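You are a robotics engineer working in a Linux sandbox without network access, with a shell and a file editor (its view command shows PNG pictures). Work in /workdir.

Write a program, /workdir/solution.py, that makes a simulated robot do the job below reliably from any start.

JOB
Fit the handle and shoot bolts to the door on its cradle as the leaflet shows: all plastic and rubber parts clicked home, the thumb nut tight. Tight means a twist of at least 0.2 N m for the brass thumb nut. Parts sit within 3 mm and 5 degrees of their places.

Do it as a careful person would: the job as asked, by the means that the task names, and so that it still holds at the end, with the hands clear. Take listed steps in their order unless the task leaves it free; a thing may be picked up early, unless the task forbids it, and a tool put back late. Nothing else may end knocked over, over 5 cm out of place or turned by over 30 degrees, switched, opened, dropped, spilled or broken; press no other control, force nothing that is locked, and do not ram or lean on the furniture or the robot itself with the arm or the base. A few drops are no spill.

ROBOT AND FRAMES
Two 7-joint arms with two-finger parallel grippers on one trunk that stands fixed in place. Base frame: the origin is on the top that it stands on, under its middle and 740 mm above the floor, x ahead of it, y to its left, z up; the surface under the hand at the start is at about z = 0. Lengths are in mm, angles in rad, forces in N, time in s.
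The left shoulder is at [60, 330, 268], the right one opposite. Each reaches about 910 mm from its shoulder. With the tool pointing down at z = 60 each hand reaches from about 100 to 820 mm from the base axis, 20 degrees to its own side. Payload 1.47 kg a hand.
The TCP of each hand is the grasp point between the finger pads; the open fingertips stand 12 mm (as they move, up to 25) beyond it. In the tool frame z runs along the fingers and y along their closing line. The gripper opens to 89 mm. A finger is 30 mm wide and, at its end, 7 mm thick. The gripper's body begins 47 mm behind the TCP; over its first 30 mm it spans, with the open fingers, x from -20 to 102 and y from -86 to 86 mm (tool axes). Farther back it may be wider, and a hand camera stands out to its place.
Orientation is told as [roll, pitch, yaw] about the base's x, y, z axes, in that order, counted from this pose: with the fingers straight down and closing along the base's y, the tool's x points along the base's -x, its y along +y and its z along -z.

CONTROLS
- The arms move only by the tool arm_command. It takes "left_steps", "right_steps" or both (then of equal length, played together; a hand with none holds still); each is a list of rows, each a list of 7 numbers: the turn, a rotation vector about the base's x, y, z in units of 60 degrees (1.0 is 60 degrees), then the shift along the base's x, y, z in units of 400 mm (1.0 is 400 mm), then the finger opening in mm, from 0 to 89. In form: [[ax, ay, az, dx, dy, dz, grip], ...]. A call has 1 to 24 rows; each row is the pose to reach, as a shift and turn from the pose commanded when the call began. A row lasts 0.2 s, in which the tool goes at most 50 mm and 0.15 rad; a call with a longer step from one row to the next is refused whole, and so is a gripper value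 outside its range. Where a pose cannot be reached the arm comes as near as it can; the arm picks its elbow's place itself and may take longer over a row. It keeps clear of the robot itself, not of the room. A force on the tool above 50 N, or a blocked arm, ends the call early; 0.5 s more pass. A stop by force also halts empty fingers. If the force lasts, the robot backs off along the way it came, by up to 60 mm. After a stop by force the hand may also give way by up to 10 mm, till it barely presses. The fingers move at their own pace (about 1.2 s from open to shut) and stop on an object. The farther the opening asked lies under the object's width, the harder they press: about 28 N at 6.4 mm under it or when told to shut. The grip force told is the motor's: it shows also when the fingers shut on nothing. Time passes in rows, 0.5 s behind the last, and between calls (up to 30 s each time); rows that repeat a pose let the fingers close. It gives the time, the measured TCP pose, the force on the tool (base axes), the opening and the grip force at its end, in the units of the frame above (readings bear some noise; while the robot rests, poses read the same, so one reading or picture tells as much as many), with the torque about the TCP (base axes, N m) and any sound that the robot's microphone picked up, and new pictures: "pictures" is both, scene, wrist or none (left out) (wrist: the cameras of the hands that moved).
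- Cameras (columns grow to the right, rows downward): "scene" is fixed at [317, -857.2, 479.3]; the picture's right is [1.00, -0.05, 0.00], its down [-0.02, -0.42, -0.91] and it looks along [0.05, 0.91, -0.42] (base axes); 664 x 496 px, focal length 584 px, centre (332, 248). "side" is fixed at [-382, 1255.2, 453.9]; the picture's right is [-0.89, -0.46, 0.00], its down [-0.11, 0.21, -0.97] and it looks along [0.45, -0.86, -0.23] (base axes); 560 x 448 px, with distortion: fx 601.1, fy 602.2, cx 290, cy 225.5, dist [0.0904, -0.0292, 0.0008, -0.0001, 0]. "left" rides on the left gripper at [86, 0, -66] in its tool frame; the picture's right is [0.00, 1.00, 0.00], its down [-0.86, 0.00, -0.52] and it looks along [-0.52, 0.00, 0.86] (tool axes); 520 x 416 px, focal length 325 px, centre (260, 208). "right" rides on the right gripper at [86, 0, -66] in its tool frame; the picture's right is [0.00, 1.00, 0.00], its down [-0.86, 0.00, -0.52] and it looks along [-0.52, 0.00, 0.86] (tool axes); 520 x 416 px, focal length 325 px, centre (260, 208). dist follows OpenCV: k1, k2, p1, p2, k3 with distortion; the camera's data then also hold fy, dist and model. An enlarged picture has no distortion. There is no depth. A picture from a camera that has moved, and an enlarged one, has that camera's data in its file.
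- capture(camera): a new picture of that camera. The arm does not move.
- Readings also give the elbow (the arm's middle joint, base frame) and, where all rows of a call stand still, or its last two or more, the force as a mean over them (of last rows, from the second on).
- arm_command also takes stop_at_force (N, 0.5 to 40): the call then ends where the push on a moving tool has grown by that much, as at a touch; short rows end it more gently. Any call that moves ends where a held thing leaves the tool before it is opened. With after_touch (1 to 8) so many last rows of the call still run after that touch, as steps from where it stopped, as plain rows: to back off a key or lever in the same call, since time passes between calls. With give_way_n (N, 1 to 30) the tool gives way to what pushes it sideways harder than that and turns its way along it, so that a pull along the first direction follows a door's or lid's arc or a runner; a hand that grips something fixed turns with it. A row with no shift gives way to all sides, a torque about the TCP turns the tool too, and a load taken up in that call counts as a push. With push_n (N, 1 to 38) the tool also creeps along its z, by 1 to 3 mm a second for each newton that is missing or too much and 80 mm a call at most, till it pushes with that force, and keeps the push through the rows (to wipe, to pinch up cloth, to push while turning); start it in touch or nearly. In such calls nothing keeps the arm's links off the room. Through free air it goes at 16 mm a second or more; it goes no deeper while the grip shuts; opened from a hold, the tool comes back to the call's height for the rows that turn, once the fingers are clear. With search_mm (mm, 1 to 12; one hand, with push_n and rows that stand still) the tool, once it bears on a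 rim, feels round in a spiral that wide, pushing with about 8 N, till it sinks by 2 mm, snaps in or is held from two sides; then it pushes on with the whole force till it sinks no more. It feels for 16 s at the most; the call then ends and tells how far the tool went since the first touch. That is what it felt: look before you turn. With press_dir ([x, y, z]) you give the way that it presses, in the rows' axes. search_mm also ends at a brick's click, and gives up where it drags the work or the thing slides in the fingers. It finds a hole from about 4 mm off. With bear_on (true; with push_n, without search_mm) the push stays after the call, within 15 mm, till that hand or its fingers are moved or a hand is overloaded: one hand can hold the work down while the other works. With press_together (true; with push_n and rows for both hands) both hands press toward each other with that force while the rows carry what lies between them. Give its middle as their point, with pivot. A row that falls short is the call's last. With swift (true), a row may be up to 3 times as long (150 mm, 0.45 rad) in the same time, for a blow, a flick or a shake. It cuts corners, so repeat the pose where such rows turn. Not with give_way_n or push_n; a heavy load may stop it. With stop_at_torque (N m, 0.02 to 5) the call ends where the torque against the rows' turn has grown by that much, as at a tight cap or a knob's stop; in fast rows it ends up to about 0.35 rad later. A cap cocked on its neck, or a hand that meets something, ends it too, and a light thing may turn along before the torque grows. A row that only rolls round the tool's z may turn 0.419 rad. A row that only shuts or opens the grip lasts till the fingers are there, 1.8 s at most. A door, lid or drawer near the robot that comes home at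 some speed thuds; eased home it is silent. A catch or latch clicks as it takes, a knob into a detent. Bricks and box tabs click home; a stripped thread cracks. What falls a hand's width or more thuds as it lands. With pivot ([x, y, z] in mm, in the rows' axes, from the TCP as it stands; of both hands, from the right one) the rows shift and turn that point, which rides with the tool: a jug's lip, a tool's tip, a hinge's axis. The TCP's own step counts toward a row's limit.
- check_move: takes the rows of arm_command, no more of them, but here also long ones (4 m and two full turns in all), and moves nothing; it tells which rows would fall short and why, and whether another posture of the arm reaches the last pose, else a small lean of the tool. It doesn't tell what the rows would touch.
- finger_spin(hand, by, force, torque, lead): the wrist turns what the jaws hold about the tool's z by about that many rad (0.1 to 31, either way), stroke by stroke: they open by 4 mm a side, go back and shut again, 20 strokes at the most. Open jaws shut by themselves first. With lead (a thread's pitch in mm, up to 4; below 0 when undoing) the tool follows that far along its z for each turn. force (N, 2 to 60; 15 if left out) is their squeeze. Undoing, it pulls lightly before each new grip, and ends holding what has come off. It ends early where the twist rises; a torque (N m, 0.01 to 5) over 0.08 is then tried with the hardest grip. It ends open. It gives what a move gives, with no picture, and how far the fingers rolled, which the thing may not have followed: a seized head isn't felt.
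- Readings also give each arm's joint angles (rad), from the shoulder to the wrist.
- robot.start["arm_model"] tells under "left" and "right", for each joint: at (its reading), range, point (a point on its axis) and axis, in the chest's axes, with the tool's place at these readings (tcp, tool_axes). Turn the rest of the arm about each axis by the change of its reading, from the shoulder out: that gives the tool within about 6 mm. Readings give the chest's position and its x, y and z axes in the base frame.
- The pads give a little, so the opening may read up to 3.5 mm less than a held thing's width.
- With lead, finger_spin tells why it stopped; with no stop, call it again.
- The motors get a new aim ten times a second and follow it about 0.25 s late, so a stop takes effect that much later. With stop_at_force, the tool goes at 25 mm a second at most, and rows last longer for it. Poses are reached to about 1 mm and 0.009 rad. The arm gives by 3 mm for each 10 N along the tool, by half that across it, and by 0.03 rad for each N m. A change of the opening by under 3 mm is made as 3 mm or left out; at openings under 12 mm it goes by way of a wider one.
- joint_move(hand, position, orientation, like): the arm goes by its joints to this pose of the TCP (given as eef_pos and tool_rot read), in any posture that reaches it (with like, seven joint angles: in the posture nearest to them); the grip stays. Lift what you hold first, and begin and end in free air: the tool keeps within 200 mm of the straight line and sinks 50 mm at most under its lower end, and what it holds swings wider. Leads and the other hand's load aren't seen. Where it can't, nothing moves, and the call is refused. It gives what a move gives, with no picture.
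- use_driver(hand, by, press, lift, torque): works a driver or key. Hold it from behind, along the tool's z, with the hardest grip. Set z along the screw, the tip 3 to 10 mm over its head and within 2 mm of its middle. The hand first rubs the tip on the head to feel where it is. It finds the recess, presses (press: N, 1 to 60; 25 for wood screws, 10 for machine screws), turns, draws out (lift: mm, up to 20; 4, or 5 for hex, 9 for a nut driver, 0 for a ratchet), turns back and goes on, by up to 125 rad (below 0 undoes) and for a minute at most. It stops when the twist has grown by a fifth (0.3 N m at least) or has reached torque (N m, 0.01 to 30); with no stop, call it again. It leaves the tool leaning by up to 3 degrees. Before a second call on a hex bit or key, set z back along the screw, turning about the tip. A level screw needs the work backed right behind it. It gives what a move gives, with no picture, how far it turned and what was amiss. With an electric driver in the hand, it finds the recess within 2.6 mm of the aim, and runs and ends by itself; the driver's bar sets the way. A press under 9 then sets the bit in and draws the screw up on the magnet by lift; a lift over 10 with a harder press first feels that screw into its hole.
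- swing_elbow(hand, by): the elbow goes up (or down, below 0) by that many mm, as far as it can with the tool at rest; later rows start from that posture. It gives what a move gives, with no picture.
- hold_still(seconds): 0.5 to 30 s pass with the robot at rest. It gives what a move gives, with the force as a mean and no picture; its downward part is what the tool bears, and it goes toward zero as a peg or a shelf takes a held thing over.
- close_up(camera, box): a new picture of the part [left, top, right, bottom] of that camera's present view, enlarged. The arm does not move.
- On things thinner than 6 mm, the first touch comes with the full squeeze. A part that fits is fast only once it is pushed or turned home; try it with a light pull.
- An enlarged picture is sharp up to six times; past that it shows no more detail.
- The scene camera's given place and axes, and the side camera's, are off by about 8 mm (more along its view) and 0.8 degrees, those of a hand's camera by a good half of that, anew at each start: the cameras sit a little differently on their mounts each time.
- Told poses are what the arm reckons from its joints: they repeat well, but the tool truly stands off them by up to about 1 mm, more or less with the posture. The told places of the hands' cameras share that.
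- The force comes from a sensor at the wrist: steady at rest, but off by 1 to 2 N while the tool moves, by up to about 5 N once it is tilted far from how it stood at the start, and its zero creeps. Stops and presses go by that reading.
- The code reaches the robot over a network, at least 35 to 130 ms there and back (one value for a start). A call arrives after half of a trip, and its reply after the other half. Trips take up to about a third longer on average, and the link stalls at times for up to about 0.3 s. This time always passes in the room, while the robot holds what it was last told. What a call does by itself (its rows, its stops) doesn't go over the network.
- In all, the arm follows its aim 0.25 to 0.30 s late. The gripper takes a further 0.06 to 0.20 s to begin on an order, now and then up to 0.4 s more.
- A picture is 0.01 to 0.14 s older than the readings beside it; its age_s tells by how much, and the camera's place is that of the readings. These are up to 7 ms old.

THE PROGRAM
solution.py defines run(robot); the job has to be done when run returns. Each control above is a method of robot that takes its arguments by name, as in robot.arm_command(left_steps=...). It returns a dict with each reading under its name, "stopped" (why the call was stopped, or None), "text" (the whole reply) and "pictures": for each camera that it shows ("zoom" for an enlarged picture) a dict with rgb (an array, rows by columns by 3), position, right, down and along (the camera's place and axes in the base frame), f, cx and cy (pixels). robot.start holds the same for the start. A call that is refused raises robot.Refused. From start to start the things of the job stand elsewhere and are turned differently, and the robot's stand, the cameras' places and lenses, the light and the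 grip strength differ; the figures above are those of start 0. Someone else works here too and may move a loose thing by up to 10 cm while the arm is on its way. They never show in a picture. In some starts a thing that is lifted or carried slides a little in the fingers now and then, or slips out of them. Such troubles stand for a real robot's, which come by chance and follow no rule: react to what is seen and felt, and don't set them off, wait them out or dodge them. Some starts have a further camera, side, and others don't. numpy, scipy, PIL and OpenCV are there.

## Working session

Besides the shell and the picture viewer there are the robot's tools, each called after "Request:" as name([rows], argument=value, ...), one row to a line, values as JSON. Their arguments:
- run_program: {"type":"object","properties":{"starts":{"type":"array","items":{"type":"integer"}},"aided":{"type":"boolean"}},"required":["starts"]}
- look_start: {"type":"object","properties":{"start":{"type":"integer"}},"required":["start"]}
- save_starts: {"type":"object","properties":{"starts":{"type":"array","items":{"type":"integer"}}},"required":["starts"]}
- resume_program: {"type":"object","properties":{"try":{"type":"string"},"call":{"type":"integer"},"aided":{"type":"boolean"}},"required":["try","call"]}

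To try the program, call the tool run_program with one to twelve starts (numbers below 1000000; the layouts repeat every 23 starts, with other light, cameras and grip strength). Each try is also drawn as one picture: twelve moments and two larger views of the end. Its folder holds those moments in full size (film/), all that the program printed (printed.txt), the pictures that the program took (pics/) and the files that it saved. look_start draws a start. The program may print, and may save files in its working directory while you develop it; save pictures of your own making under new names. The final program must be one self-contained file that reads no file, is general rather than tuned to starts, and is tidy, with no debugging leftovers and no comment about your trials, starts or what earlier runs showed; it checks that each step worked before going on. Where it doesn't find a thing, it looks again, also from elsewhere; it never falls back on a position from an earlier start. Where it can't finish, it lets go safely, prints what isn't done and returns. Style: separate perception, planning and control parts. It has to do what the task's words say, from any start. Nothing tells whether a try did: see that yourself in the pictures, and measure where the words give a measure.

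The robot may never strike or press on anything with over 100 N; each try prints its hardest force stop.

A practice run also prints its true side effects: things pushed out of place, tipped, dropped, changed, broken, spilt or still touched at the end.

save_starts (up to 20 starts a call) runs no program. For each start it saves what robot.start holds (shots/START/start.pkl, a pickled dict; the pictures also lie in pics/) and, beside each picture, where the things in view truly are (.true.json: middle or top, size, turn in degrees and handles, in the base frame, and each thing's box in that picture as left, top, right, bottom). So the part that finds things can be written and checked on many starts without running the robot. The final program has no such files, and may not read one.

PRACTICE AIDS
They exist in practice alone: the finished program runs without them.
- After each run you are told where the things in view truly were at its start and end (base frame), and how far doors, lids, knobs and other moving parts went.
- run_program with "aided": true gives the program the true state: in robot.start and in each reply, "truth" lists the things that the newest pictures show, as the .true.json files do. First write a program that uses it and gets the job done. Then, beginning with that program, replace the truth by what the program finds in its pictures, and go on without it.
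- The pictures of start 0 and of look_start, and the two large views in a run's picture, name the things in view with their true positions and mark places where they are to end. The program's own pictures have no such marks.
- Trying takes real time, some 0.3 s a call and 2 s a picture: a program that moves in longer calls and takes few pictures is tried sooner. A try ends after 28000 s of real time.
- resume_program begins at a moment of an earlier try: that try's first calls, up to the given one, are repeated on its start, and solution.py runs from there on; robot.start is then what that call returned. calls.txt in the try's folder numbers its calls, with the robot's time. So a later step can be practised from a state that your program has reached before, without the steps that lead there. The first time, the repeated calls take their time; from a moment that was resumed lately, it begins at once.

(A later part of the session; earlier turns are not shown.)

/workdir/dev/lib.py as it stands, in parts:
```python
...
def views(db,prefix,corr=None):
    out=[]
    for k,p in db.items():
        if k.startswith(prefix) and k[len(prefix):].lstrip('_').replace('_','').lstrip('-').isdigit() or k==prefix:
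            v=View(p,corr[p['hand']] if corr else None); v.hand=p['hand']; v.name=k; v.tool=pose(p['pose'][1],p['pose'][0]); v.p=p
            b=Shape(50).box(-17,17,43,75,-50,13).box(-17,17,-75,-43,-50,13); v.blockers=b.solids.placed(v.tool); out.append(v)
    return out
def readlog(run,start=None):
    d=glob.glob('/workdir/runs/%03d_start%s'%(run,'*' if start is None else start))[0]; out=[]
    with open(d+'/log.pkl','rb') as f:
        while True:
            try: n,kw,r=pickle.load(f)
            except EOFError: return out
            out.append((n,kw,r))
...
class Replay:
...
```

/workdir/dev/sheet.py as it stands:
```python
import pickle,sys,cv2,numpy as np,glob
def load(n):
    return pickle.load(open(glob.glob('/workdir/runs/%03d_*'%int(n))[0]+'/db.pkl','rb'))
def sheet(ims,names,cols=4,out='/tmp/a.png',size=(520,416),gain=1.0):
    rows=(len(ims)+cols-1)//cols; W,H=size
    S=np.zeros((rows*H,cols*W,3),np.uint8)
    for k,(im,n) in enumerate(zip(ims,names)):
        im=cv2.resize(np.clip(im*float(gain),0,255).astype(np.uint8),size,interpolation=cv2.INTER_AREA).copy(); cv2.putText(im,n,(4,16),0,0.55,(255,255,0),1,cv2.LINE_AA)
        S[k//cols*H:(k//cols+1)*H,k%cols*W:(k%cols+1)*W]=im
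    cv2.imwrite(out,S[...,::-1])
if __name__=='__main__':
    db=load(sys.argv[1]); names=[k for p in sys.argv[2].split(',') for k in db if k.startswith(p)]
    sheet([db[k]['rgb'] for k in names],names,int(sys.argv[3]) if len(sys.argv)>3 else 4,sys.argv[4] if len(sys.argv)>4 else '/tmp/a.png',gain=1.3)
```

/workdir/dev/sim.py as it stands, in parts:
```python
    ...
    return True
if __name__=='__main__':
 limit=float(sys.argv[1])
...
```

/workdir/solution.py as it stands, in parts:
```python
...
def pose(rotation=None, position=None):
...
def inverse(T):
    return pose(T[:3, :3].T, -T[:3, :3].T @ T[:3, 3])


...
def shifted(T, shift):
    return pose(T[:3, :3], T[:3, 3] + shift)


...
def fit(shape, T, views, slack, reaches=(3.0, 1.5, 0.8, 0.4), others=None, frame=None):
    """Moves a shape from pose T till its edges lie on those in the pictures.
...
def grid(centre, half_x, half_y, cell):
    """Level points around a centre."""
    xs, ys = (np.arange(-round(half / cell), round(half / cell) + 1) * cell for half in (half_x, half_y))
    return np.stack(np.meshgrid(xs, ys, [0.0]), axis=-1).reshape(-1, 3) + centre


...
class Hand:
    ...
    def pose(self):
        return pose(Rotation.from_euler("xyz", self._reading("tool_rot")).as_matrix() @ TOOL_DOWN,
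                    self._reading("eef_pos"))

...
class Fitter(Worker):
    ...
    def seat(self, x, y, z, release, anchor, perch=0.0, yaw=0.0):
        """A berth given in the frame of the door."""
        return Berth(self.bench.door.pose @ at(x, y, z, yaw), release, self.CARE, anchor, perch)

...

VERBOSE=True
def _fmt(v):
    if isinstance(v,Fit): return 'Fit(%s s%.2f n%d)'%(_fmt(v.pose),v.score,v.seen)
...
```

```bash
cd /workdir && cat src/30_fit.py; ls runs/030_start6 | grep -v "^f[0-9]" ; ls runs/030_start6/pics | wc -l; cat dev/build.py dev/record.py; grep -n "class Replay" -A28 dev/lib.py
```

```text
# ======================================================================================
# Perception
# ======================================================================================

class View:
    """A picture with its camera's pose, and the bodies of the hand that stand in its way."""

    def __init__(self, picture, camera, correction=None, blockers=None):
        self.camera = camera
        axes = np.c_[picture["right"], picture["down"], picture["along"]]
        self.told = pose(Rotation.from_matrix(axes).as_matrix(), picture["position"])
        self.pose = self.told if correction is None else self.told @ correction
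        self.f, self.centre = picture["f"], np.array([picture["cx"], picture["cy"]]) - 0.5
        self.rgb = picture["rgb"]
        self.size = np.array(self.rgb.shape[1::-1])
        self.blockers = blockers or Solids()
        self._blurred, self._fields = {}, {}

    @property
    def eye(self):
        return self.pose[:3, 3]

    def project(self, points):
        local = (points - self.eye) @ self.pose[:3, :3]
        return self.centre + self.f * local[..., :2] / np.maximum(local[..., 2:], 1e-3)

    def rays(self, pixels):
        flat = (np.atleast_2d(pixels) - self.centre) / self.f
        return unit(np.c_[flat, np.ones(len(flat))] @ self.pose[:3, :3].T)

    def on_level(self, pixels, z):
        rays = self.rays(pixels)
        return self.eye + rays * (z - self.eye[2]) / np.minimum(rays[:, 2:], -0.05)

    def covers(self, points, border=3):
        pixels = self.project(points)
        return ((pixels > border) & (pixels < self.size - 1 - border)).all(axis=-1)

    def pixel_size(self, point):
        return max(float((point - self.eye) @ self.pose[:3, 2]), 1.0) / self.f

    def colours(self, points, blur=0.8):
        """The colours at these points in space, from a picture smoothed over so many pixels."""
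        level = int(np.clip(round(2 * np.log2(blur / 0.8)), 0, 7))
        if level not in self._blurred:
            self._blurred[level] = cv2.GaussianBlur(self.rgb.astype(np.float32), (0, 0), 0.8 * 2 ** (level / 2))
        pixels = self.project(points).astype(np.float32).reshape(len(points), -1, 2)
        values = cv2.remap(self._blurred[level], pixels, None, cv2.INTER_LINEAR, borderMode=cv2.BORDER_REPLICATE)
        return values.reshape(*points.shape[:-1], 3)

    def shrunk(self, scale):
        """The picture at a smaller scale, and where the hand leaves it free."""
        size = np.maximum(np.round(self.size * scale).astype(int), 8)
        small = cv2.resize(self.rgb.astype(np.float32), size, interpolation=cv2.INTER_AREA)
        free = np.ones(small.shape[:2], np.uint8)
        for _, corners in self.blockers.bodies:
            outline = np.clip((self.project(corners) + 0.5) * size / self.size - 0.5, -1e4, 1e4)
            cv2.fillConvexPoly(free, cv2.convexHull(np.round(outline).astype(np.int32)), 0)
        return small, cv2.erode(free, np.ones((5, 5)))

    def edge_field(self, scale):
        """For each pixel of the shrunk picture, the edge there as a vector at twice its angle."""
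        scale = min(1.12 ** round(np.log(scale) / np.log(1.12)), 1.0)
        if scale not in self._fields:
            small, free = self.shrunk(scale)
            small = cv2.GaussianBlur(small, (0, 0), 0.7)
            slope = cv2.Sobel(small, -1, 1, 0) + 1j * cv2.Sobel(small, -1, 0, 1)
            field = np.square(slope).sum(axis=2) / np.square(8 * (small.mean(axis=2) + 50))
            field *= free / (np.abs(field) + 0.04 ** 2)
            self._fields[scale] = np.dstack([field.real, field.imag]).astype(np.float32)
        return self._fields[scale]


Fit = namedtuple("Fit", "pose score seen")
Fit.__doc__ = "A pose, the share of the edges in sight that the pictures confirm, and their count."


def edges_in_sight(shape, T, view, others=None):
    """Edge points of a shape at pose T that a view should show, with their tangents."""
    eye = apply(inverse(T), view.eye)
    points, tangents = shape.edges(eye)
    shown = ~shape.solids.hide(points, eye, -0.12)
    points, tangents = apply(T, points[shown]), tangents[shown] @ T[:3, :3].T
    shown = view.covers(points) & (np.abs((tangents * unit(points - view.eye)).sum(axis=1)) < 0.96)
    points, tangents = points[shown], tangents[shown]
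    shown = ~view.blockers.hide(points, view.eye, 0.4)
    if others is not None:
        shown &= ~others.hide(points, view.eye, -0.2)
    return points[shown], tangents[shown]


def find_edges(view, points, tangents, reach):
    """Looks across each edge point, within a reach, for the likeliest step in colour.

    Returns the directions looked in, the offsets found and how clear each step is (0 to 1).
    """
    pixel = view.pixel_size(points.mean(axis=0))
    pitch = max(reach / 8, 0.6 * pixel)
    half = max(int(round(reach / pitch)), 2) + 2
    offsets = np.arange(-half, half + 1) * pitch
    across = unit(np.cross(tangents, points - view.eye))
    along = np.array([-1.0, 0.0, 1.0]) * max(1.3 * pixel, 0.3)
    grid = (points[:, None, None] + offsets[None, :, None, None] * across[:, None, None]
            + along[None, None, :, None] * tangents[:, None, None])
    blur = max(0.8, 0.8 * pitch / pixel)
    colours = view.colours(grid, blur)
    profile = colours.mean(axis=2)
    slope = np.linalg.norm(profile[:, 2:] - profile[:, :-2], axis=2) / (2 * pitch / pixel)
    drift = np.linalg.norm(colours[:, 1:-1, 2] - colours[:, 1:-1, 0], axis=2) / (2 * along[2] / pixel)
    slope = np.maximum(slope - drift, 0) * np.hypot(blur, 1.0) / (profile[:, 1:-1].mean(axis=2) + 50)
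    peak = (slope[:, 1:-1] >= slope[:, :-2]) & (slope[:, 1:-1] > slope[:, 2:])
    clarity = slope[:, 1:-1] ** 2 / (slope[:, 1:-1] ** 2 + 0.045 ** 2)
    merit = peak * clarity * slope[:, 1:-1] ** 0.3 * np.exp(-(offsets[2:-2] / offsets[-3]) ** 2)
    rows, best = np.arange(len(points)), merit.argmax(axis=1)
    before, top, after = (slope[rows, best + k] for k in range(3))
    between = np.clip(0.5 * (before - after) / np.minimum(before - 2 * top + after, -1e-9), -0.5, 0.5)
    return across, offsets[2:-2][best] + between * pitch, (peak * clarity)[rows, best]


def fit(shape, T, views, slack, reaches=(3.0, 1.5, 0.8, 0.4), others=None, frame=None):
    """Moves a shape from pose T till its edges lie on those in the pictures.

    slack tells how far the pose may be off T: three turns, then three shifts, about and along
    the axes of a frame (if left out, those of the base frame, laid through the shape's origin).
    """
    start = frame = pose(position=T[:3, 3]) if frame is None else frame
    basis = np.kron(np.eye(2), start[:3, :3])
    prior = basis @ np.diag(1 / np.square(slack)) @ basis.T
    within, score, seen = inverse(frame) @ T, 0.0, 0
    for reach in np.repeat(reaches, 2):
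        found = []
        for view in views:
            points, tangents = edges_in_sight(shape, T, view, others)
            if len(points):
                floor = max(0.12, 0.6 * view.pixel_size(T[:3, 3]))
                found.append((points, *find_edges(view, points, tangents, reach), np.full(len(points), floor)))
        if sum(len(f[0]) for f in found) < 8:
            return Fit(T, 0.0, 0)
        points, across, offsets, clarity, floor = (np.concatenate(column) for column in zip(*found))
        jacobian = np.c_[np.cross(points - frame[:3, 3], across), across]
        drift, step = difference(frame, start), np.zeros(6)
        for share in (1.0, 0.6, 0.4, 0.3):
            scale = np.maximum(share * reach, floor)
            weights = clarity / (1 + ((offsets - jacobian @ step) / scale) ** 2) ** 2 / (2 * scale) ** 2
            weights *= min(1.0, 60 / len(points))  # the errors along an edge don't average out
            step = np.linalg.solve(jacobian.T @ (weights[:, None] * jacobian) + prior,
                                   jacobian.T @ (weights * offsets) - prior @ drift)
        frame = moved(frame, step)
        T = frame @ within
        misses = (offsets - jacobian @ step) / np.maximum(2 * floor, 0.35)
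        score, seen = float(np.mean(clarity * np.exp(-misses ** 2))), len(points)
    return Fit(T, score, seen)


def grid(centre, half_x, half_y, cell):
    """Level points around a centre."""
    xs, ys = (np.arange(-round(half / cell), round(half / cell) + 1) * cell for half in (half_x, half_y))
    return np.stack(np.meshgrid(xs, ys, [0.0]), axis=-1).reshape(-1, 3) + centre


def search(shape, guesses, view, shifts, cell, count):
    """Tries a shape at each guessed pose with each shift; gives the poses that match a view best."""
    field = view.edge_field(view.pixel_size(guesses[0][:3, 3] + shifts.mean(axis=0)) / cell)
    scale = np.array(field.shape[1::-1]) / view.size
    lens = np.c_[np.r_[np.diag(view.f * scale), [(0, 0)]], np.r_[(view.centre + 0.5) * scale - 0.5, 1]]
    lens = lens @ view.pose[:3, :3].T
    batches = np.array_split((shifts @ lens.T).astype(np.float32), len(shifts) // 600 + 1)
    matches = []
    for T in guesses:
        eye = apply(inverse(T), view.eye)
        points, tangents = shape.edges(eye)
        chosen = np.linspace(0, len(points) - 1, min(len(points), 200)).astype(int)
        chosen = chosen[~shape.solids.hide(points[chosen], eye, -0.12)]
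        points, tangents = apply(T, points[chosen]), tangents[chosen] @ T[:3, :3].T
        along = (view.project(points + tangents) - view.project(points)) @ (1, 1j)
        weights = -along ** 2 / (np.abs(along) + 1e-6) / np.abs(along).sum()
        weights = np.c_[weights.real, weights.imag].ravel().astype(np.float32)
        seen, scores = (lens @ (points - view.eye).T).astype(np.float32), []
        for batch in batches:
            u, v, w = (seen[k] + batch[:, k:k + 1] for k in range(3))
            scores.append(cv2.remap(field, u / w, v / w, cv2.INTER_NEAREST).reshape(len(batch), -1) @ weights)
        scores = np.concatenate(scores)
        for _ in range(min(count, 3)):
            best = scores.argmax()
            matches.append((scores[best], shifted(T, shifts[best])))
            good = np.flatnonzero(scores > 0.3 * scores[best])
            scores[good[np.abs(shifts[good] - shifts[best]).max(axis=1) < 8 * cell]] = -1
    corners, distinct = shape.solids.corners[::5], []
    for score, T in sorted(matches, key=lambda match: -match[0]):
        if score < 0 or len(distinct) == count:
            break
        if all(np.abs(apply(T, corners) - apply(other, corners)).max() > 5 * cell for other in distinct):
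            distinct.append(T)
    return distinct


def mount_from(sightings):
    """How a camera truly sits on its hand, from (view, pose) sightings of a thing flat on the bench.

    Gives the thing's pose as well, and by how many mm the sightings disagree.
    """
    def misfits(p):
        correction, thing = pose(turn(p[:3]), p[3:6]), at(p[6], p[7], 0, p[8])
        errors = [difference(view.told @ correction @ inverse(view.pose) @ T, thing) for view, T in sightings]
        return np.r_[np.ravel(np.array(errors) / (0.004, 0.004, 0.002, 0.5, 0.5, 0.7)), p[:3] / 0.01, p[3:6] / 8]

    T = sightings[0][1]
    solution = least_squares(misfits, np.r_[np.zeros(6), T[:2, 3], yaw_of(T)], loss="soft_l1", x_scale="jac")
    p, spread = solution.x, np.abs(solution.fun[:-6].reshape(-1, 6)[:, 3:]).max() * 0.6
    return pose(turn(p[:3]), p[3:6]), at(*p[6:8], 0, p[8]), spread


def mount_correction(sightings):
    """The same from sightings of the door, which is fitted anew in each view from where they all put it."""
    views = [view for view, _ in sightings]
    for reaches in ((3, 1.5, 0.8), *[(2, 1, 0.6)] * 3):
        correction, door, _ = mount_from(sightings)
        for view in views:
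            view.pose = view.told @ correction
        fits = [fit(DOOR, door, [view], (0.006, 0.006, 0.006, 1.5, 1.5, 1.5), reaches) for view in views]
        sightings = [(view, found.pose) for view, found in zip(views, fits)]
    correction, door, spread = mount_from(sightings)
    return correction, door, spread if sorted(found.score for found in fits)[-3] > 0.42 else np.inf


calls.txt
film
film.png
log.pkl
out.txt
pics
printed.txt
solution.py
384
"""build.py [--final] [extra files...]: concatenates src/*.py (+ dev extras) into solution.py"""
import glob,sys
args=[a for a in sys.argv[1:] if not a.startswith('--')]
text=''.join(open(f).read() for f in sorted(glob.glob('/workdir/src/*.py'))).rstrip()+'\n'
if '--final' not in sys.argv:
    for a in args+['dev/record.py']: text+='\n\n'+open('/workdir/'+a).read()
compile(text,'solution.py','exec')
open('/workdir/solution.py','w').write(text); print(len(text.splitlines()),'lines')
import pickle as _pk, time as _tm, traceback as _tb
def _j(v): return ','.join(map(str,v))
class _Rec:
    def __init__(s,r):
        s.r=r; s.Refused=r.Refused; s.start=dict(r.start); s.n=0; s.f=open('log.pkl','wb'); s.t0=_tm.time(); s.now=s.start.get('time',0)
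        s.put(('start',None,s.start))
    def put(s,e):
        n,kw,r=e
        if isinstance(r,dict):
            r=dict(r); r['pictures']={k:dict(p,rgb=cv2.imencode('.png',p['rgb'],[cv2.IMWRITE_PNG_COMPRESSION,1])[1]) for k,p in (r.get('pictures') or {}).items()}
        _pk.dump((n,kw,r),s.f); s.f.flush()
    def __getattr__(s,name):
        def call(**kw):
            s.n+=1
            try: r=getattr(s.r,name)(**kw)
            except s.r.Refused as ex:
                s.put((name,kw,str(ex))); print('#%d'%s.n,name,'REFUSED',ex); raise
            s.put((name,kw,dict(r))); s.now=r.get('time',s.now)
            if VERBOSE and name not in('close_up','capture','check_move'):
                hs=[h for h in('left','right') if kw.get('hand')==h or h+'_steps' in kw]
                extra={k:v for k,v in r.items() if not k.startswith(('left_','right_','chest')) and 'allow a turn' not in k and not k.startswith('stopped') and k not in('text','pictures','time','stopped','truth')}
                print('#%d t%.1f'%(s.n,r['time']),name[:5],{k:v for k,v in kw.items() if not k.endswith('_steps') and k not in('like','position','orientation','hand')} or '',*['%s %s %s F%s g%.1f/%.0f'%(h[0],_j(r[h+'_eef_pos']),_j(r[h+'_tool_rot']),_j(r[h+'_force']),r[h+'_finger_gap'],r[h+'_gripper_force']) for h in hs],(r['stopped'] or '').replace('stopped in row','STOP').replace('the force on the tool changed by as much as was asked','F').split('; the commanded')[0][:150],extra or '')
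            return r
        return call
VERBOSE=globals().get('VERBOSE',True)
_run=run
def run(robot):
    global REC
    np.set_printoptions(precision=2,suppress=True,linewidth=200)
    REC=r=_Rec(robot)
    import contextlib
    with open('out.txt','w',buffering=1) as f, contextlib.redirect_stdout(f):
        try: _run(r); err=''
        except Exception: err=_tb.format_exc(); print(err)
    print(err[-900:])
    print('END calls',r.n,'sim',r.now,'real %.0f'%(_tm.time()-r.t0),'cpu %.0f'%_tm.process_time())
78:class Replay:
79-    class Refused(Exception): pass
80-    class End(BaseException): pass
81-    def __init__(s,log): s.log=log; s.start=unpack(log[0][2]); s.n=0
82-    def __getattr__(s,name):
83-        def call(**kw):
84-            s.n+=1
85-            if s.n>=len(s.log): raise s.End('end of log')
86-            n,k,r=s.log[s.n]
87-            if n!=name: raise s.End('call %d: %s but log has %s'%(s.n,name,n))
88-            if isinstance(r,str): raise s.Refused(r)
89-            return unpack(r)
90-        return call
91-def survey(run,start):
92-    log=readlog(run,start); rp=Replay(log); rig=Rig(rp); out=[]
93-    while rp.n+1<len(log):
94-        n,kw,r=log[rp.n+1]
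95-        if n=='close_up':
96-            h=rig.hands[kw['camera']=='right']; v=h.overview(); v.hand=h; out.append(v)
97-        else:
98-            try: rig.call(n)
99-            except rp.Refused: pass
100-    return rig,out
```

```bash
cd /workdir/dev && sed -n 55,77p lib.py && cat > rp.py <<'E'
"""replay of a run with its own solution.py; load(run,start) -> (namespace, go)"""
import glob,io,contextlib,sys
import lib
def load(run,start):
    d=glob.glob('/workdir/runs/%03d_start%s'%(run,start))[0]
    text=open(d+'/solution.py').read(); text=text[:text.index('\nVERBOSE=True')]
    ns={'__name__':'replayed'}; exec(compile(text,'old','exec'),ns)
    rp=lib.Replay(lib.readlog(run,start)); ns['RP']=rp
    def go():
        try: ns['run'](rp)
        except rp.End as e: print('END',e)
    return ns,go
E
cat > /tmp/sas.py <<'E'
import sys; sys.path.insert(0,'/workdir/dev')
import rp,numpy as np,time
np.set_printoptions(precision=1,suppress=True,linewidth=200)
ns,go=rp.load(int(sys.argv[1]),sys.argv[2]); globals().update({k:v for k,v in ns.items() if k!='__name__'})
old=ns['seat_as_seen']
def sas(seat,anchor,views,others):
    r=old(seat,anchor,views,others)
    slack=(0.002, 0.002, 0.01 if anchor.kind is None else 0.03, 1.5, 1.5, 0.3)
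    t=time.time()
    a=fit(anchor.shape,anchor.pose,views,slack,(3,1.5,.8,.4),others)
    fits=[fit(anchor.shape,shifted(anchor.pose,s),views,slack,(1.5,.8,.4),others) for s in grid((0,0,0),2,2,2)]
    b=max(fits,key=lambda f:f.score*f.seen/(f.seen+25))
    sh=lambda f:(f.pose@inverse(anchor.pose)@seat-seat)[:2,3]
    flag='***' if np.linalg.norm(sh(a)-sh(b))>.7 and b.score>a.score else ''
    print(RP.n,anchor.kind.name if anchor.kind else 'thing',views[0].camera[0],len(views),seat[:3,3],'old',sh(a),'%.2f'%a.score,a.seen,'new',sh(b),'%.2f'%b.score,b.seen,'%.1fs'%(time.time()-t),flag)
    return r
ns['seat_as_seen']=sas
go()
E
(python /tmp/sas.py 30 6 > /tmp/a6.txt 2>&1 & python /tmp/sas.py 30 3 > /tmp/a3.txt 2>&1; wait); cat /tmp/a6.txt | cut -c1-150; grep '\*\*\*' /tmp/a3.txt
```

```text
    res=r-J@st
    if verbose:
        print('pose',T[:3,3],np.degrees(turn_vector(T[:3,:3])),'score %.2f'%np.mean(c*np.exp(-(res/.35)**2)),'medres %.3f'%np.median(np.abs(res[c>.5])))
        print({k:round(float(dims[k]),2) for k in free})
        for h in hands: print(h,np.degrees(turn_vector(corr[h][:3,:3])),corr[h][:3,3])
        if perview: print('off',off.round(2).tolist())
    return T,dims,off
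def views(db,prefix,corr=None):
    out=[]
    for k,p in db.items():
        if k.startswith(prefix) and k[len(prefix):].lstrip('_').replace('_','').lstrip('-').isdigit() or k==prefix:
            v=View(p,corr[p['hand']] if corr else None); v.hand=p['hand']; v.name=k; v.tool=pose(p['pose'][1],p['pose'][0]); v.p=p
            b=Shape(50).box(-17,17,43,75,-50,13).box(-17,17,-75,-43,-50,13); v.blockers=b.solids.placed(v.tool); out.append(v)
    return out
def readlog(run,start=None):
    d=glob.glob('/workdir/runs/%03d_start%s'%(run,'*' if start is None else start))[0]; out=[]
    with open(d+'/log.pkl','rb') as f:
        while True:
            try: n,kw,r=pickle.load(f)
            except EOFError: return out
            out.append((n,kw,r))
def unpack(r):
    return dict(r,pictures={k:dict(p,rgb=cv2.imdecode(p['rgb'],1)) for k,p in r['pictures'].items()})
done: look at the bench
the clip is not where it was seen
102 thing l 1 [258.6  27.2  14.5] old [1. 0.] 0.64 311 new [1.2 0. ] 0.64 312 1.8s 
114 thing l 2 [258.6  27.2  12. ] old [ 1.6 -0.3] 0.60 755 new [ 1.7 -0.2] 0.60 758 1.6s 
done: put the handle into its nest
done: lay the door on the cradle
162 handle r 1 [260.1  26.9  60.5] old [-0.  -0.1] 0.62 138 new [-0.  -2.3] 0.78 137 0.2s ***
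176 handle r 1 [260.1  26.9  58. ] old [0.6 0.2] 0.65 110 new [ 0.6 -1.6] 0.80 110 0.2s ***
done: click the bush home
the left hand did not get there: row 9 (row 9: the arm would meet the robot's body; short by 7.0 mm and 0.0 rad)
the left hand did not get there: row 1 (row 1: the arm would meet the robot's body; short by 4.0 mm and 0.052 rad)
no way was found to take the crank
292 handle l 1 [260.1  26.9  66.5] old [ 0.3 -0.4] 0.54 111 new [-2.6 -0.3] 0.59 111 2.4s ***
303 handle l 1 [260.1  26.9  66. ] old [ 0.7 -0.2] 0.68 58 new [ 2.3 -0.3] 0.72 58 1.1s ***
done: put the crank on the spindle
316 crank l 1 [239.2  26.6  78. ] old [1.6 1.2] 0.61 325 new [1.7 1.5] 0.62 325 1.9s 
316 thing l 1 [238.6 206.6  78. ] old [2.  0.8] 0.52 190 new [2.1 1.6] 0.57 191 1.9s ***
326 crank l 2 [239.2  26.6  70.2] old [0.9 0. ] 0.56 729 new [0.9 0. ] 0.56 729 1.5s 
326 thing l 2 [238.6 206.6  70.2] old [1.8 0.5] 0.65 758 new [1.8 0.4] 0.66 758 2.3s 
the right hand did not get there: row 3 (row 3: the arm would meet the other arm; short by 15.0 mm and 0.0 rad)
354 crank l 1 [279.2  27.   74.2] old [ 0.4 -1. ] 0.64 271 new [ 0.5 -1.1] 0.64 270 1.1s 
354 thing l 1 [ 278.5 -153.    74.2] old [ 1.9 -0.4] 0.58 196 new [ 1.7 -0.5] 0.57 196 1.1s 
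367 crank r 2 [279.2  27.   70.2] old [ 0.1 -1.8] 0.54 684 new [ 0.2 -2.2] 0.58 684 2.3s 
367 thing r 2 [ 278.5 -153.    70.2] old [ 1.8 -1.3] 0.62 797 new [ 1.9 -1.6] 0.63 790 2.2s 
done: put the shoot bolts on their pins
377 crank r 1 [239.2  26.6  76.5] old [-0.5 -2.2] 0.59 117 new [-0.5 -2.2] 0.60 116 1.4s 
385 crank r 1 [239.2  26.6  74. ] old [-0.  -1.4] 0.69 290 new [ 0.  -1.4] 0.69 290 0.9s 
406 crank r 1 [279.2  27.   76.5] old [1.  0.1] 0.19 233 new [ 1.7 -2.9] 0.39 231 0.5s ***
422 crank r 1 [279.2  27.   74. ] old [0.2 1.1] 0.21 199 new [ 1.7 -3.1] 0.71 196 0.5s ***
433 crank r 1 [279.2  27.   76.5] old [-0.   0.6] 0.20 260 new [ 1.4 -3.7] 0.60 269 1.0s ***
449 crank r 1 [279.2  27.   74. ] old [-0.1  0.4] 0.17 200 new [-0.2 -2.8] 0.36 191 0.5s ***
the fingers did not shut on the clip as they should
460 crank r 2 [279.2  27.   74. ] old [ 0.2 -2.4] 0.60 464 new [ 0.2 -2.5] 0.61 463 1.6s 
done: click the clips home
497 thing r 1 [ 278.5 -113.8   72.7] old [ 1.5 -0.4] 0.58 356 new [ 1.5 -0.4] 0.57 358 0.5s 
505 thing r 1 [ 278.5 -113.8   70.2] old [ 1.7 -1. ] 0.71 217 new [ 1.7 -0.9] 0.71 217 0.4s 
515 thing r 1 [238.6  96.2  72.7] old [ 1.3 -1.1] 0.81 139 new [ 1.3 -1.1] 0.81 139 0.2s 
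523 thing r 1 [238.6  96.2  70.2] old [ 0.8 -0.2] 0.75 79 new [ 0.8 -0.3] 0.75 79 0.2s 
545 thing r 1 [ 278.5 -113.8   72.7] old [1.3 0.7] 0.68 279 new [1.3 0.7] 0.69 277 0.5s 
556 thing r 1 [ 278.5 -113.8   70.2] old [1.7 0.7] 0.49 350 new [2.7 0.6] 0.60 351 0.5s ***
567 thing r 1 [238.6 166.2  72.7] old [ 1.3 -1.2] 0.69 88 new [ 1.3 -1.3] 0.80 88 0.2s 
578 thing r 1 [238.6 166.2  70.2] old [ 0.7 -1.2] 0.76 75 new [ 0.8 -1.3] 0.80 74 0.2s 
636 thing r 1 [278.5 -43.8  72.7] old [ 0.9 -2.3] 0.53 180 new [ 1.  -2.8] 0.63 180 0.3s 
642 thing r 1 [278.5 -43.8  70.2] old [ 1.6 -2.6] 0.65 183 new [ 1.7 -2.8] 0.68 183 0.3s 
677 thing r 1 [ 278.5 -113.8   72.7] old [ 2.  -1.5] 0.49 331 new [ 2.2 -1.4] 0.51 329 0.6s 
683 thing r 1 [ 278.5 -113.8   70.2] old [ 2.4 -1.2] 0.64 177 new [ 2.4 -1.3] 0.63 178 0.4s 
done: click the bolt guides home
701 crank r 1 [259.2  26.8  85. ] old [0.9 0.5] 0.27 230 new [ 0.9 -2.6] 0.70 232 0.4s ***
716 crank r 1 [259.2  26.8  85. ] old [ 1.4 -2.1] 0.71 231 new [ 1.4 -2.1] 0.71 231 0.4s 
722 crank r 1 [259.2  26.8  82. ] old [ 1.  -2.1] 0.75 177 new [ 1.  -2.1] 0.75 177 0.4s 
done: put the washer on
736 crank r 1 [259.2  26.8  91.5] old [ 0.9 -0.6] 0.42 190 new [ 0.9 -2.4] 0.66 177 0.4s ***
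747 crank r 1 [259.2  26.8  85. ] old [ 0.1 -0.7] 0.41 172 new [ 0.  -2.3] 0.73 160 0.4s ***
762 crank r 1 [259.2  26.   85. ] old [ 0.8 -1.3] 0.31 190 new [ 0.9 -2.8] 0.62 183 0.4s ***
the thumb nut resists 0.28 N m, 1.1 mm above its seat
done: tighten the thumb nut
777 thing r 1 [ 270.1 -286.8   18. ] old [2.  1.4] 0.60 139 new [2.3 2. ] 0.64 141 0.1s 
799 thing r 1 [ 319.5 -123.8   66.5] old [ 0.8 -0.4] 0.29 80 new [ 0.9 -2.5] 0.63 76 0.2s ***
810 thing r 1 [ 319.5 -123.8   64. ] old [ 1.6 -0.3] 0.41 57 new [ 1.7 -2.4] 0.73 61 0.2s ***
855 thing r 1 [319.6 176.2  66.5] old [ 2.5 -2.4] 0.70 78 new [ 2.6 -2.4] 0.87 79 0.2s 
864 thing r 1 [319.6 176.2  64. ] old [-0.4 -0.5] 0.25 59 new [ 2.  -2.4] 0.82 56 0.2s ***
done: click the buffers home
All steps are done.
158 handle r 1 [259.6  76.8  60.5] old [ 0.  -0.8] 0.55 142 new [-0.  -1.9] 0.61 140 0.2s ***
174 handle r 1 [259.6  76.8  60.5] old [-0.2 -0.4] 0.53 138 new [-0.2 -1.8] 0.61 139 0.2s ***
182 handle r 1 [259.6  76.8  58. ] old [ 0.6 -0.5] 0.56 116 new [ 0.6 -2.2] 0.71 116 0.3s ***
205 handle l 1 [259.6  76.8  66.5] old [ 0.1 -0.9] 0.60 38 new [-2.2 -1. ] 0.69 30 0.6s ***
343 crank r 1 [279.1  75.5  74. ] old [-0.8 -1.3] 0.43 217 new [-1.6 -2.2] 0.53 204 0.4s ***
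566 thing r 1 [280.2 -64.   70.2] old [-1.2 -1.9] 0.63 107 new [-1.1 -2.7] 0.72 109 0.3s ***
690 thing r 1 [320.4 226.1  64. ] old [ 0.7 -0.9] 0.46 50 new [ 1.8 -0.9] 0.74 47 0.2s ***
```

```bash
cd /workdir && python dev/v.py 30 6 280 500 1 | grep -v "^  > \|seat shift" | cut -c1-250; sed -n '/^CRANK = /,/^$/p;/^def crank/,/^$/p' src/20_shapes.py; grep -n "CRANK" -A3 src/20_shapes.py | head -40
```

```text
  < journey (inf None None) 0.6s
292 == make_room crank@[123.5 236.1 0.0 y130.1 t0.2] (B[260.1 26.9 66.0 y-0.0 t0.0])
292 == inspect crank@[123.5 236.1 0.0 y130.1 t0.2]
  < journey (inf None None) 0.2s
298 == make_room crank@[125.2 235.5 1.3 y130.1 t0.4] (B[260.1 26.9 66.0 y-0.0 t0.0])
298 == shove crank@[125.2 235.5 1.3 y130.1 t0.4]
298   < shove (left [111.7 195.6 31.4 y-128.8 t148.2] [20.0, 34.6, 0.0]) 5.6s
317 == inspect crank@[146.8 272.7 1.3 y130.1 t0.4]
  < journey (inf None None) 0.2s
323 == make_room crank@[144.0 264.1 1.0 y150.2 t0.4] (B[260.1 26.9 66.0 y-0.0 t0.0])
323 == inspect shoot bolt@[215.8 279.6 17.2 y-4.2 t0.0]
  < journey (6.49 Grip(l [279.0 274.9 40.5 y175.5 t179.9] w12/28 room7.8 hold[62.0, -0.0, -2.1]) Grip(l [563.8 387.9 29.5 y-120.0 t180.0] w12/21 room3.9 hold[62.0, -0.0, -2.1] -> [532.8 334.2 6.0 y60.0 t0.0])) 1.2s
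  < journey (6.49 Grip(l [279.0 274.9 40.5 y175.5 t179.9] w12/28 room7.8 hold[62.0, -0.0, -2.1]) Grip(l [563.8 387.9 29.5 y-120.0 t180.0] w12/21 room3.9 hold[62.0, -0.0, -2.1] -> [532.8 334.2 6.0 y60.0 t0.0])) 0.8s
  < journey (inf None None) 0.2s
348 == make_room crank@[144.0 264.1 1.0 y150.2 t0.4] (B[260.1 26.9 66.0 y-0.0 t0.0])
348 == shove crank@[144.0 264.1 1.0 y150.2 t0.4]
348   < shove (left [141.3 237.7 29.8 y-15.0 t133.8] [15.5, 58.0, 0.0]) 5.7s
#226 t362.2 arm_c {saf: 6} l 144.3,249.3,29.9 0.696,-0.442,2.88 F0.6,-0.5,0.3 g0.0/21 STOP 5 (left hand): F
365 == inspect crank@[147.0 275.7 1.0 y150.2 t0.4]
  < journey (inf None None) 0.2s
370 == make_room crank@[146.9 272.4 1.4 y152.5 t0.5] (B[260.1 26.9 66.0 y-0.0 t0.0])
370 == shove crank@[146.9 272.4 1.4 y152.5 t0.5]
370   < shove (left [136.4 247.1 31.4 y-100.3 t133.8] [20.0, 34.6, 0.0]) 3.9s
384 the left hand did not get there: row 9 (row 9: the arm would meet the robot's body; short by 7.0 mm and 0.0 rad)
384 == inspect crank@[146.9 272.4 1.4 y152.5 t0.5]
  < journey (inf None None) 0.2s
391 == make_room crank@[146.9 272.6 1.3 y152.4 t0.3] (B[260.1 26.9 66.0 y-0.0 t0.0])
391 == shove crank@[146.9 272.6 1.3 y152.4 t0.3]
391   < shove (left [137.2 250.0 29.1 y-30.0 t138.3] [20.0, 34.6, 0.0]) 3.6s
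#245 joint_move REFUSED it found no way there; nothing moved
405 the left hand did not get there: row 1 (row 1: the arm would meet the robot's body; short by 4.0 mm and 0.052 rad)
405 == inspect crank@[146.9 272.6 1.3 y152.4 t0.3]
  < journey (inf None None) 0.2s
412 == make_room crank@[146.9 272.7 1.3 y152.5 t0.4] (B[260.1 26.9 66.0 y-0.0 t0.0])
412 == shove crank@[146.9 272.7 1.3 y152.5 t0.4]
412   < shove (left [169.0 308.6 29.4 y87.6 t137.9] [-15.5, -58.0, 0.0]) 4.9s
#259 t426.4 arm_c {saf: 6} l 155.6,257.3,29.6 -0.689,-0.274,-1.613 F0.5,-0.2,0.3 g0.0/21 STOP 13 (left hand): F
428 == inspect crank@[133.5 221.4 1.3 y152.5 t0.4]
  < journey (inf None None) 0.1s
436 == make_room crank@[127.6 236.8 5.9 y-54.0 t177.3] (B[260.1 26.9 66.0 y-0.0 t0.0])
436 == shove crank@[127.6 236.8 5.9 y-54.0 t177.3]
436   < shove None 0.4s
436   < shove False 0.4s
436 no way was found to take the crank
436 == inspect crank@[127.6 236.8 5.9 y-54.0 t177.3]
  < journey (inf None None) 0.2s
442 == make_room crank@[128.3 237.3 0.9 y125.9 t0.1] (B[260.1 26.9 66.0 y-0.0 t0.0])
442 == shove crank@[128.3 237.3 0.9 y125.9 t0.1]
442   < shove (left [166.7 250.6 28.7 y-75.0 t138.3] [-38.6, -10.4, 0.0]) 5.3s
459 == inspect crank@[86.7 226.1 0.9 y125.9 t0.1]
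  < journey (7.56 Grip(l [100.2 226.8 37.0 y-75.1 t155.1] w18/34 room8.2 hold[7.7, -0.0, 12.5]) Grip(l [263.3 26.9 102.3 y-0.0 t155.0] w18/27 room7.8 hold[7.7, -0.0, 12.5] -> [260.1 26.9 66.5 y180.0 t0.0])) 0.2s
#295 t484.1 arm_c {saf: 3} l 263.7,25.1,118.8 0.0,-0.438,3.142 F0.0,0.5,1.1 g18.0/28 STOP 7 (left hand): F
#296 t485.5 arm_c {'push_n': 6, 'give_way_n': 1.5} l 264.1,24.9,118.8 0.0,-0.438,3.14 F-0.8,1.6,5.7 g18.0/28
#298 t487.4 arm_c {saf: 3} l 264.1,24.8,118.8 0.0,-0.438,3.142 F-0.1,0.2,0.9 g18.0/28 STOP 2 (left hand): F
#299 t492.5 arm_c {'push_n': 8, 'search_mm': 3} l 262.0,26.0,103.0 0.002,-0.436,3.14 F0.3,0.2,0.8 g18.0/28 STOP 4 (left hand): sank {'the left tool went since the first touch': [-2.4, 1.4, -15.5]}
496 done: put the crank on the spindle
496 == fit_parts shoot bolt (B[239.2 26.6 70.2 y90.2 t0.0])
496 == inspect shoot bolt@[533.3 333.8 -0.0 y60.1 t0.4]
def crank_shape():
    plate = [(-27, -7), (-10, -13), (10, -13), (27, -7), (27, 7), (10, 13), (-10, 13), (-27, 7)]
    s = Shape(1.2).prism(plate, 0, 4).box(-9, 9, -9, 9, 4, 16)
    s.outline(rectangle(-4.25, 4.25, -4.25, 4.25), 16).outline(rectangle(-4.25, 4.25, -4.25, 4.25), 0)
    for x in (-20, 20):
        s.cylinder(3, 4, 15.5, x, 0, "sides", 12).cone(3, 15.5, 2, 16.5, x, 0, "top sides", 12)
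    return s

CRANK = Kind("crank", 1, crank_shape(), BRASS, 2, [(0, 0), (108, 90), (110, 0), (180, 0)],
             [Pinch((0, 0, 10), Y, 18, 9, 6), Pinch((0, 0, 2), Y, 26, 10, 2), Pinch((0, 0, 2), X, 54, 7, 2),
              Pinch((0, 0, 9.7), X, 46, 0, 5.7)])
BOLT = Kind("shoot bolt", 2, bolt_shape(), DARK, 1, [(0, 0)],
            [Pinch((62, 0, 1.9), turn(a * X) @ Y, 12, 5, 1.9, turn(a * X) @ Z) for a in (0, 0.14, -0.14)], True)
CLIP = Kind("clip", 2, clip_shape(), RED, 0, [(0, 0), (90, 90), (180, 90)],
            [Pinch((0, 0, 5), X, 14, 0, 4.8), Pinch((0, 0, 5.8), Z, 11.6, 4, 4, X)])
GUIDE = Kind("bolt guide", 4, guide_shape(), BLUE, 2, [(90, 90), (180, 0), (0, 0), (90, 0), (50, 90)],
             [Pinch((0, 0, 8.6), Y, 13.8, 12, 4.2), Pinch((0, 0, 6.4), X, 38, 6.8, 6.4),
              Pinch((13, 0, 2.9), Z, 19.8, 3, 2, Y)])
WASHER = Kind("washer", 1, washer_shape(), PALE, 0, [(0, 0)], [Pinch((0, 0, 1.5), X, 22, 2.5, 1.2)], True)
NUT = Kind("thumb nut", 1, nut_shape(), BRASS, 0, [(0, 0), (90, 90), (180, 90)],
           [Pinch((0, 0, 8), X, 24.8, 0, 4.6), Pinch((0, 0, 6.3), Z, 12.6, 5, 5, X)])
BUFFER = Kind("buffer", 2, buffer_shape(), BLACK, 0, [(90, 90), (180, 90), (0, 0), (50, 90), (135, 90)],
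              [Pinch((0, 0, 7.5), X, 16, 0, 7.5), Pinch((0, 0, -3), X, 7, 0, 2.8), Pinch((0, 0, 5), Z, 24, 3, 3, X)])
SMALL_KINDS = [CRANK, GUIDE, CLIP, NUT, BUSH, WASHER, BUFFER]
LONG_KINDS = [HANDLE, BOLT]
KINDS = SMALL_KINDS + LONG_KINDS
DOOR, CRADLE, BOARD = door_shape(), cradle_shape(), board_shape()
RACK, LEAFLET, OTHER_KIT = rack_shape(), leaflet_shape(), other_kit_shape()
TRUNK_PLATE = Shape().box(0, 76, -28, 28, 85, 120).solids  # the fingers can reach under it

232:CRANK = Kind("crank", 1, crank_shape(), BRASS, 2, [(0, 0), (108, 90), (110, 0), (180, 0)],
233-             [Pinch((0, 0, 10), Y, 18, 9, 6), Pinch((0, 0, 2), Y, 26, 10, 2), Pinch((0, 0, 2), X, 54, 7, 2),
234-              Pinch((0, 0, 9.7), X, 46, 0, 5.7)])
235-BOLT = Kind("shoot bolt", 2, bolt_shape(), DARK, 1, [(0, 0)],
--
247:SMALL_KINDS = [CRANK, GUIDE, CLIP, NUT, BUSH, WASHER, BUFFER]
248-LONG_KINDS = [HANDLE, BOLT]
249-KINDS = SMALL_KINDS + LONG_KINDS
250-DOOR, CRADLE, BOARD = door_shape(), cradle_shape(), board_shape()
```

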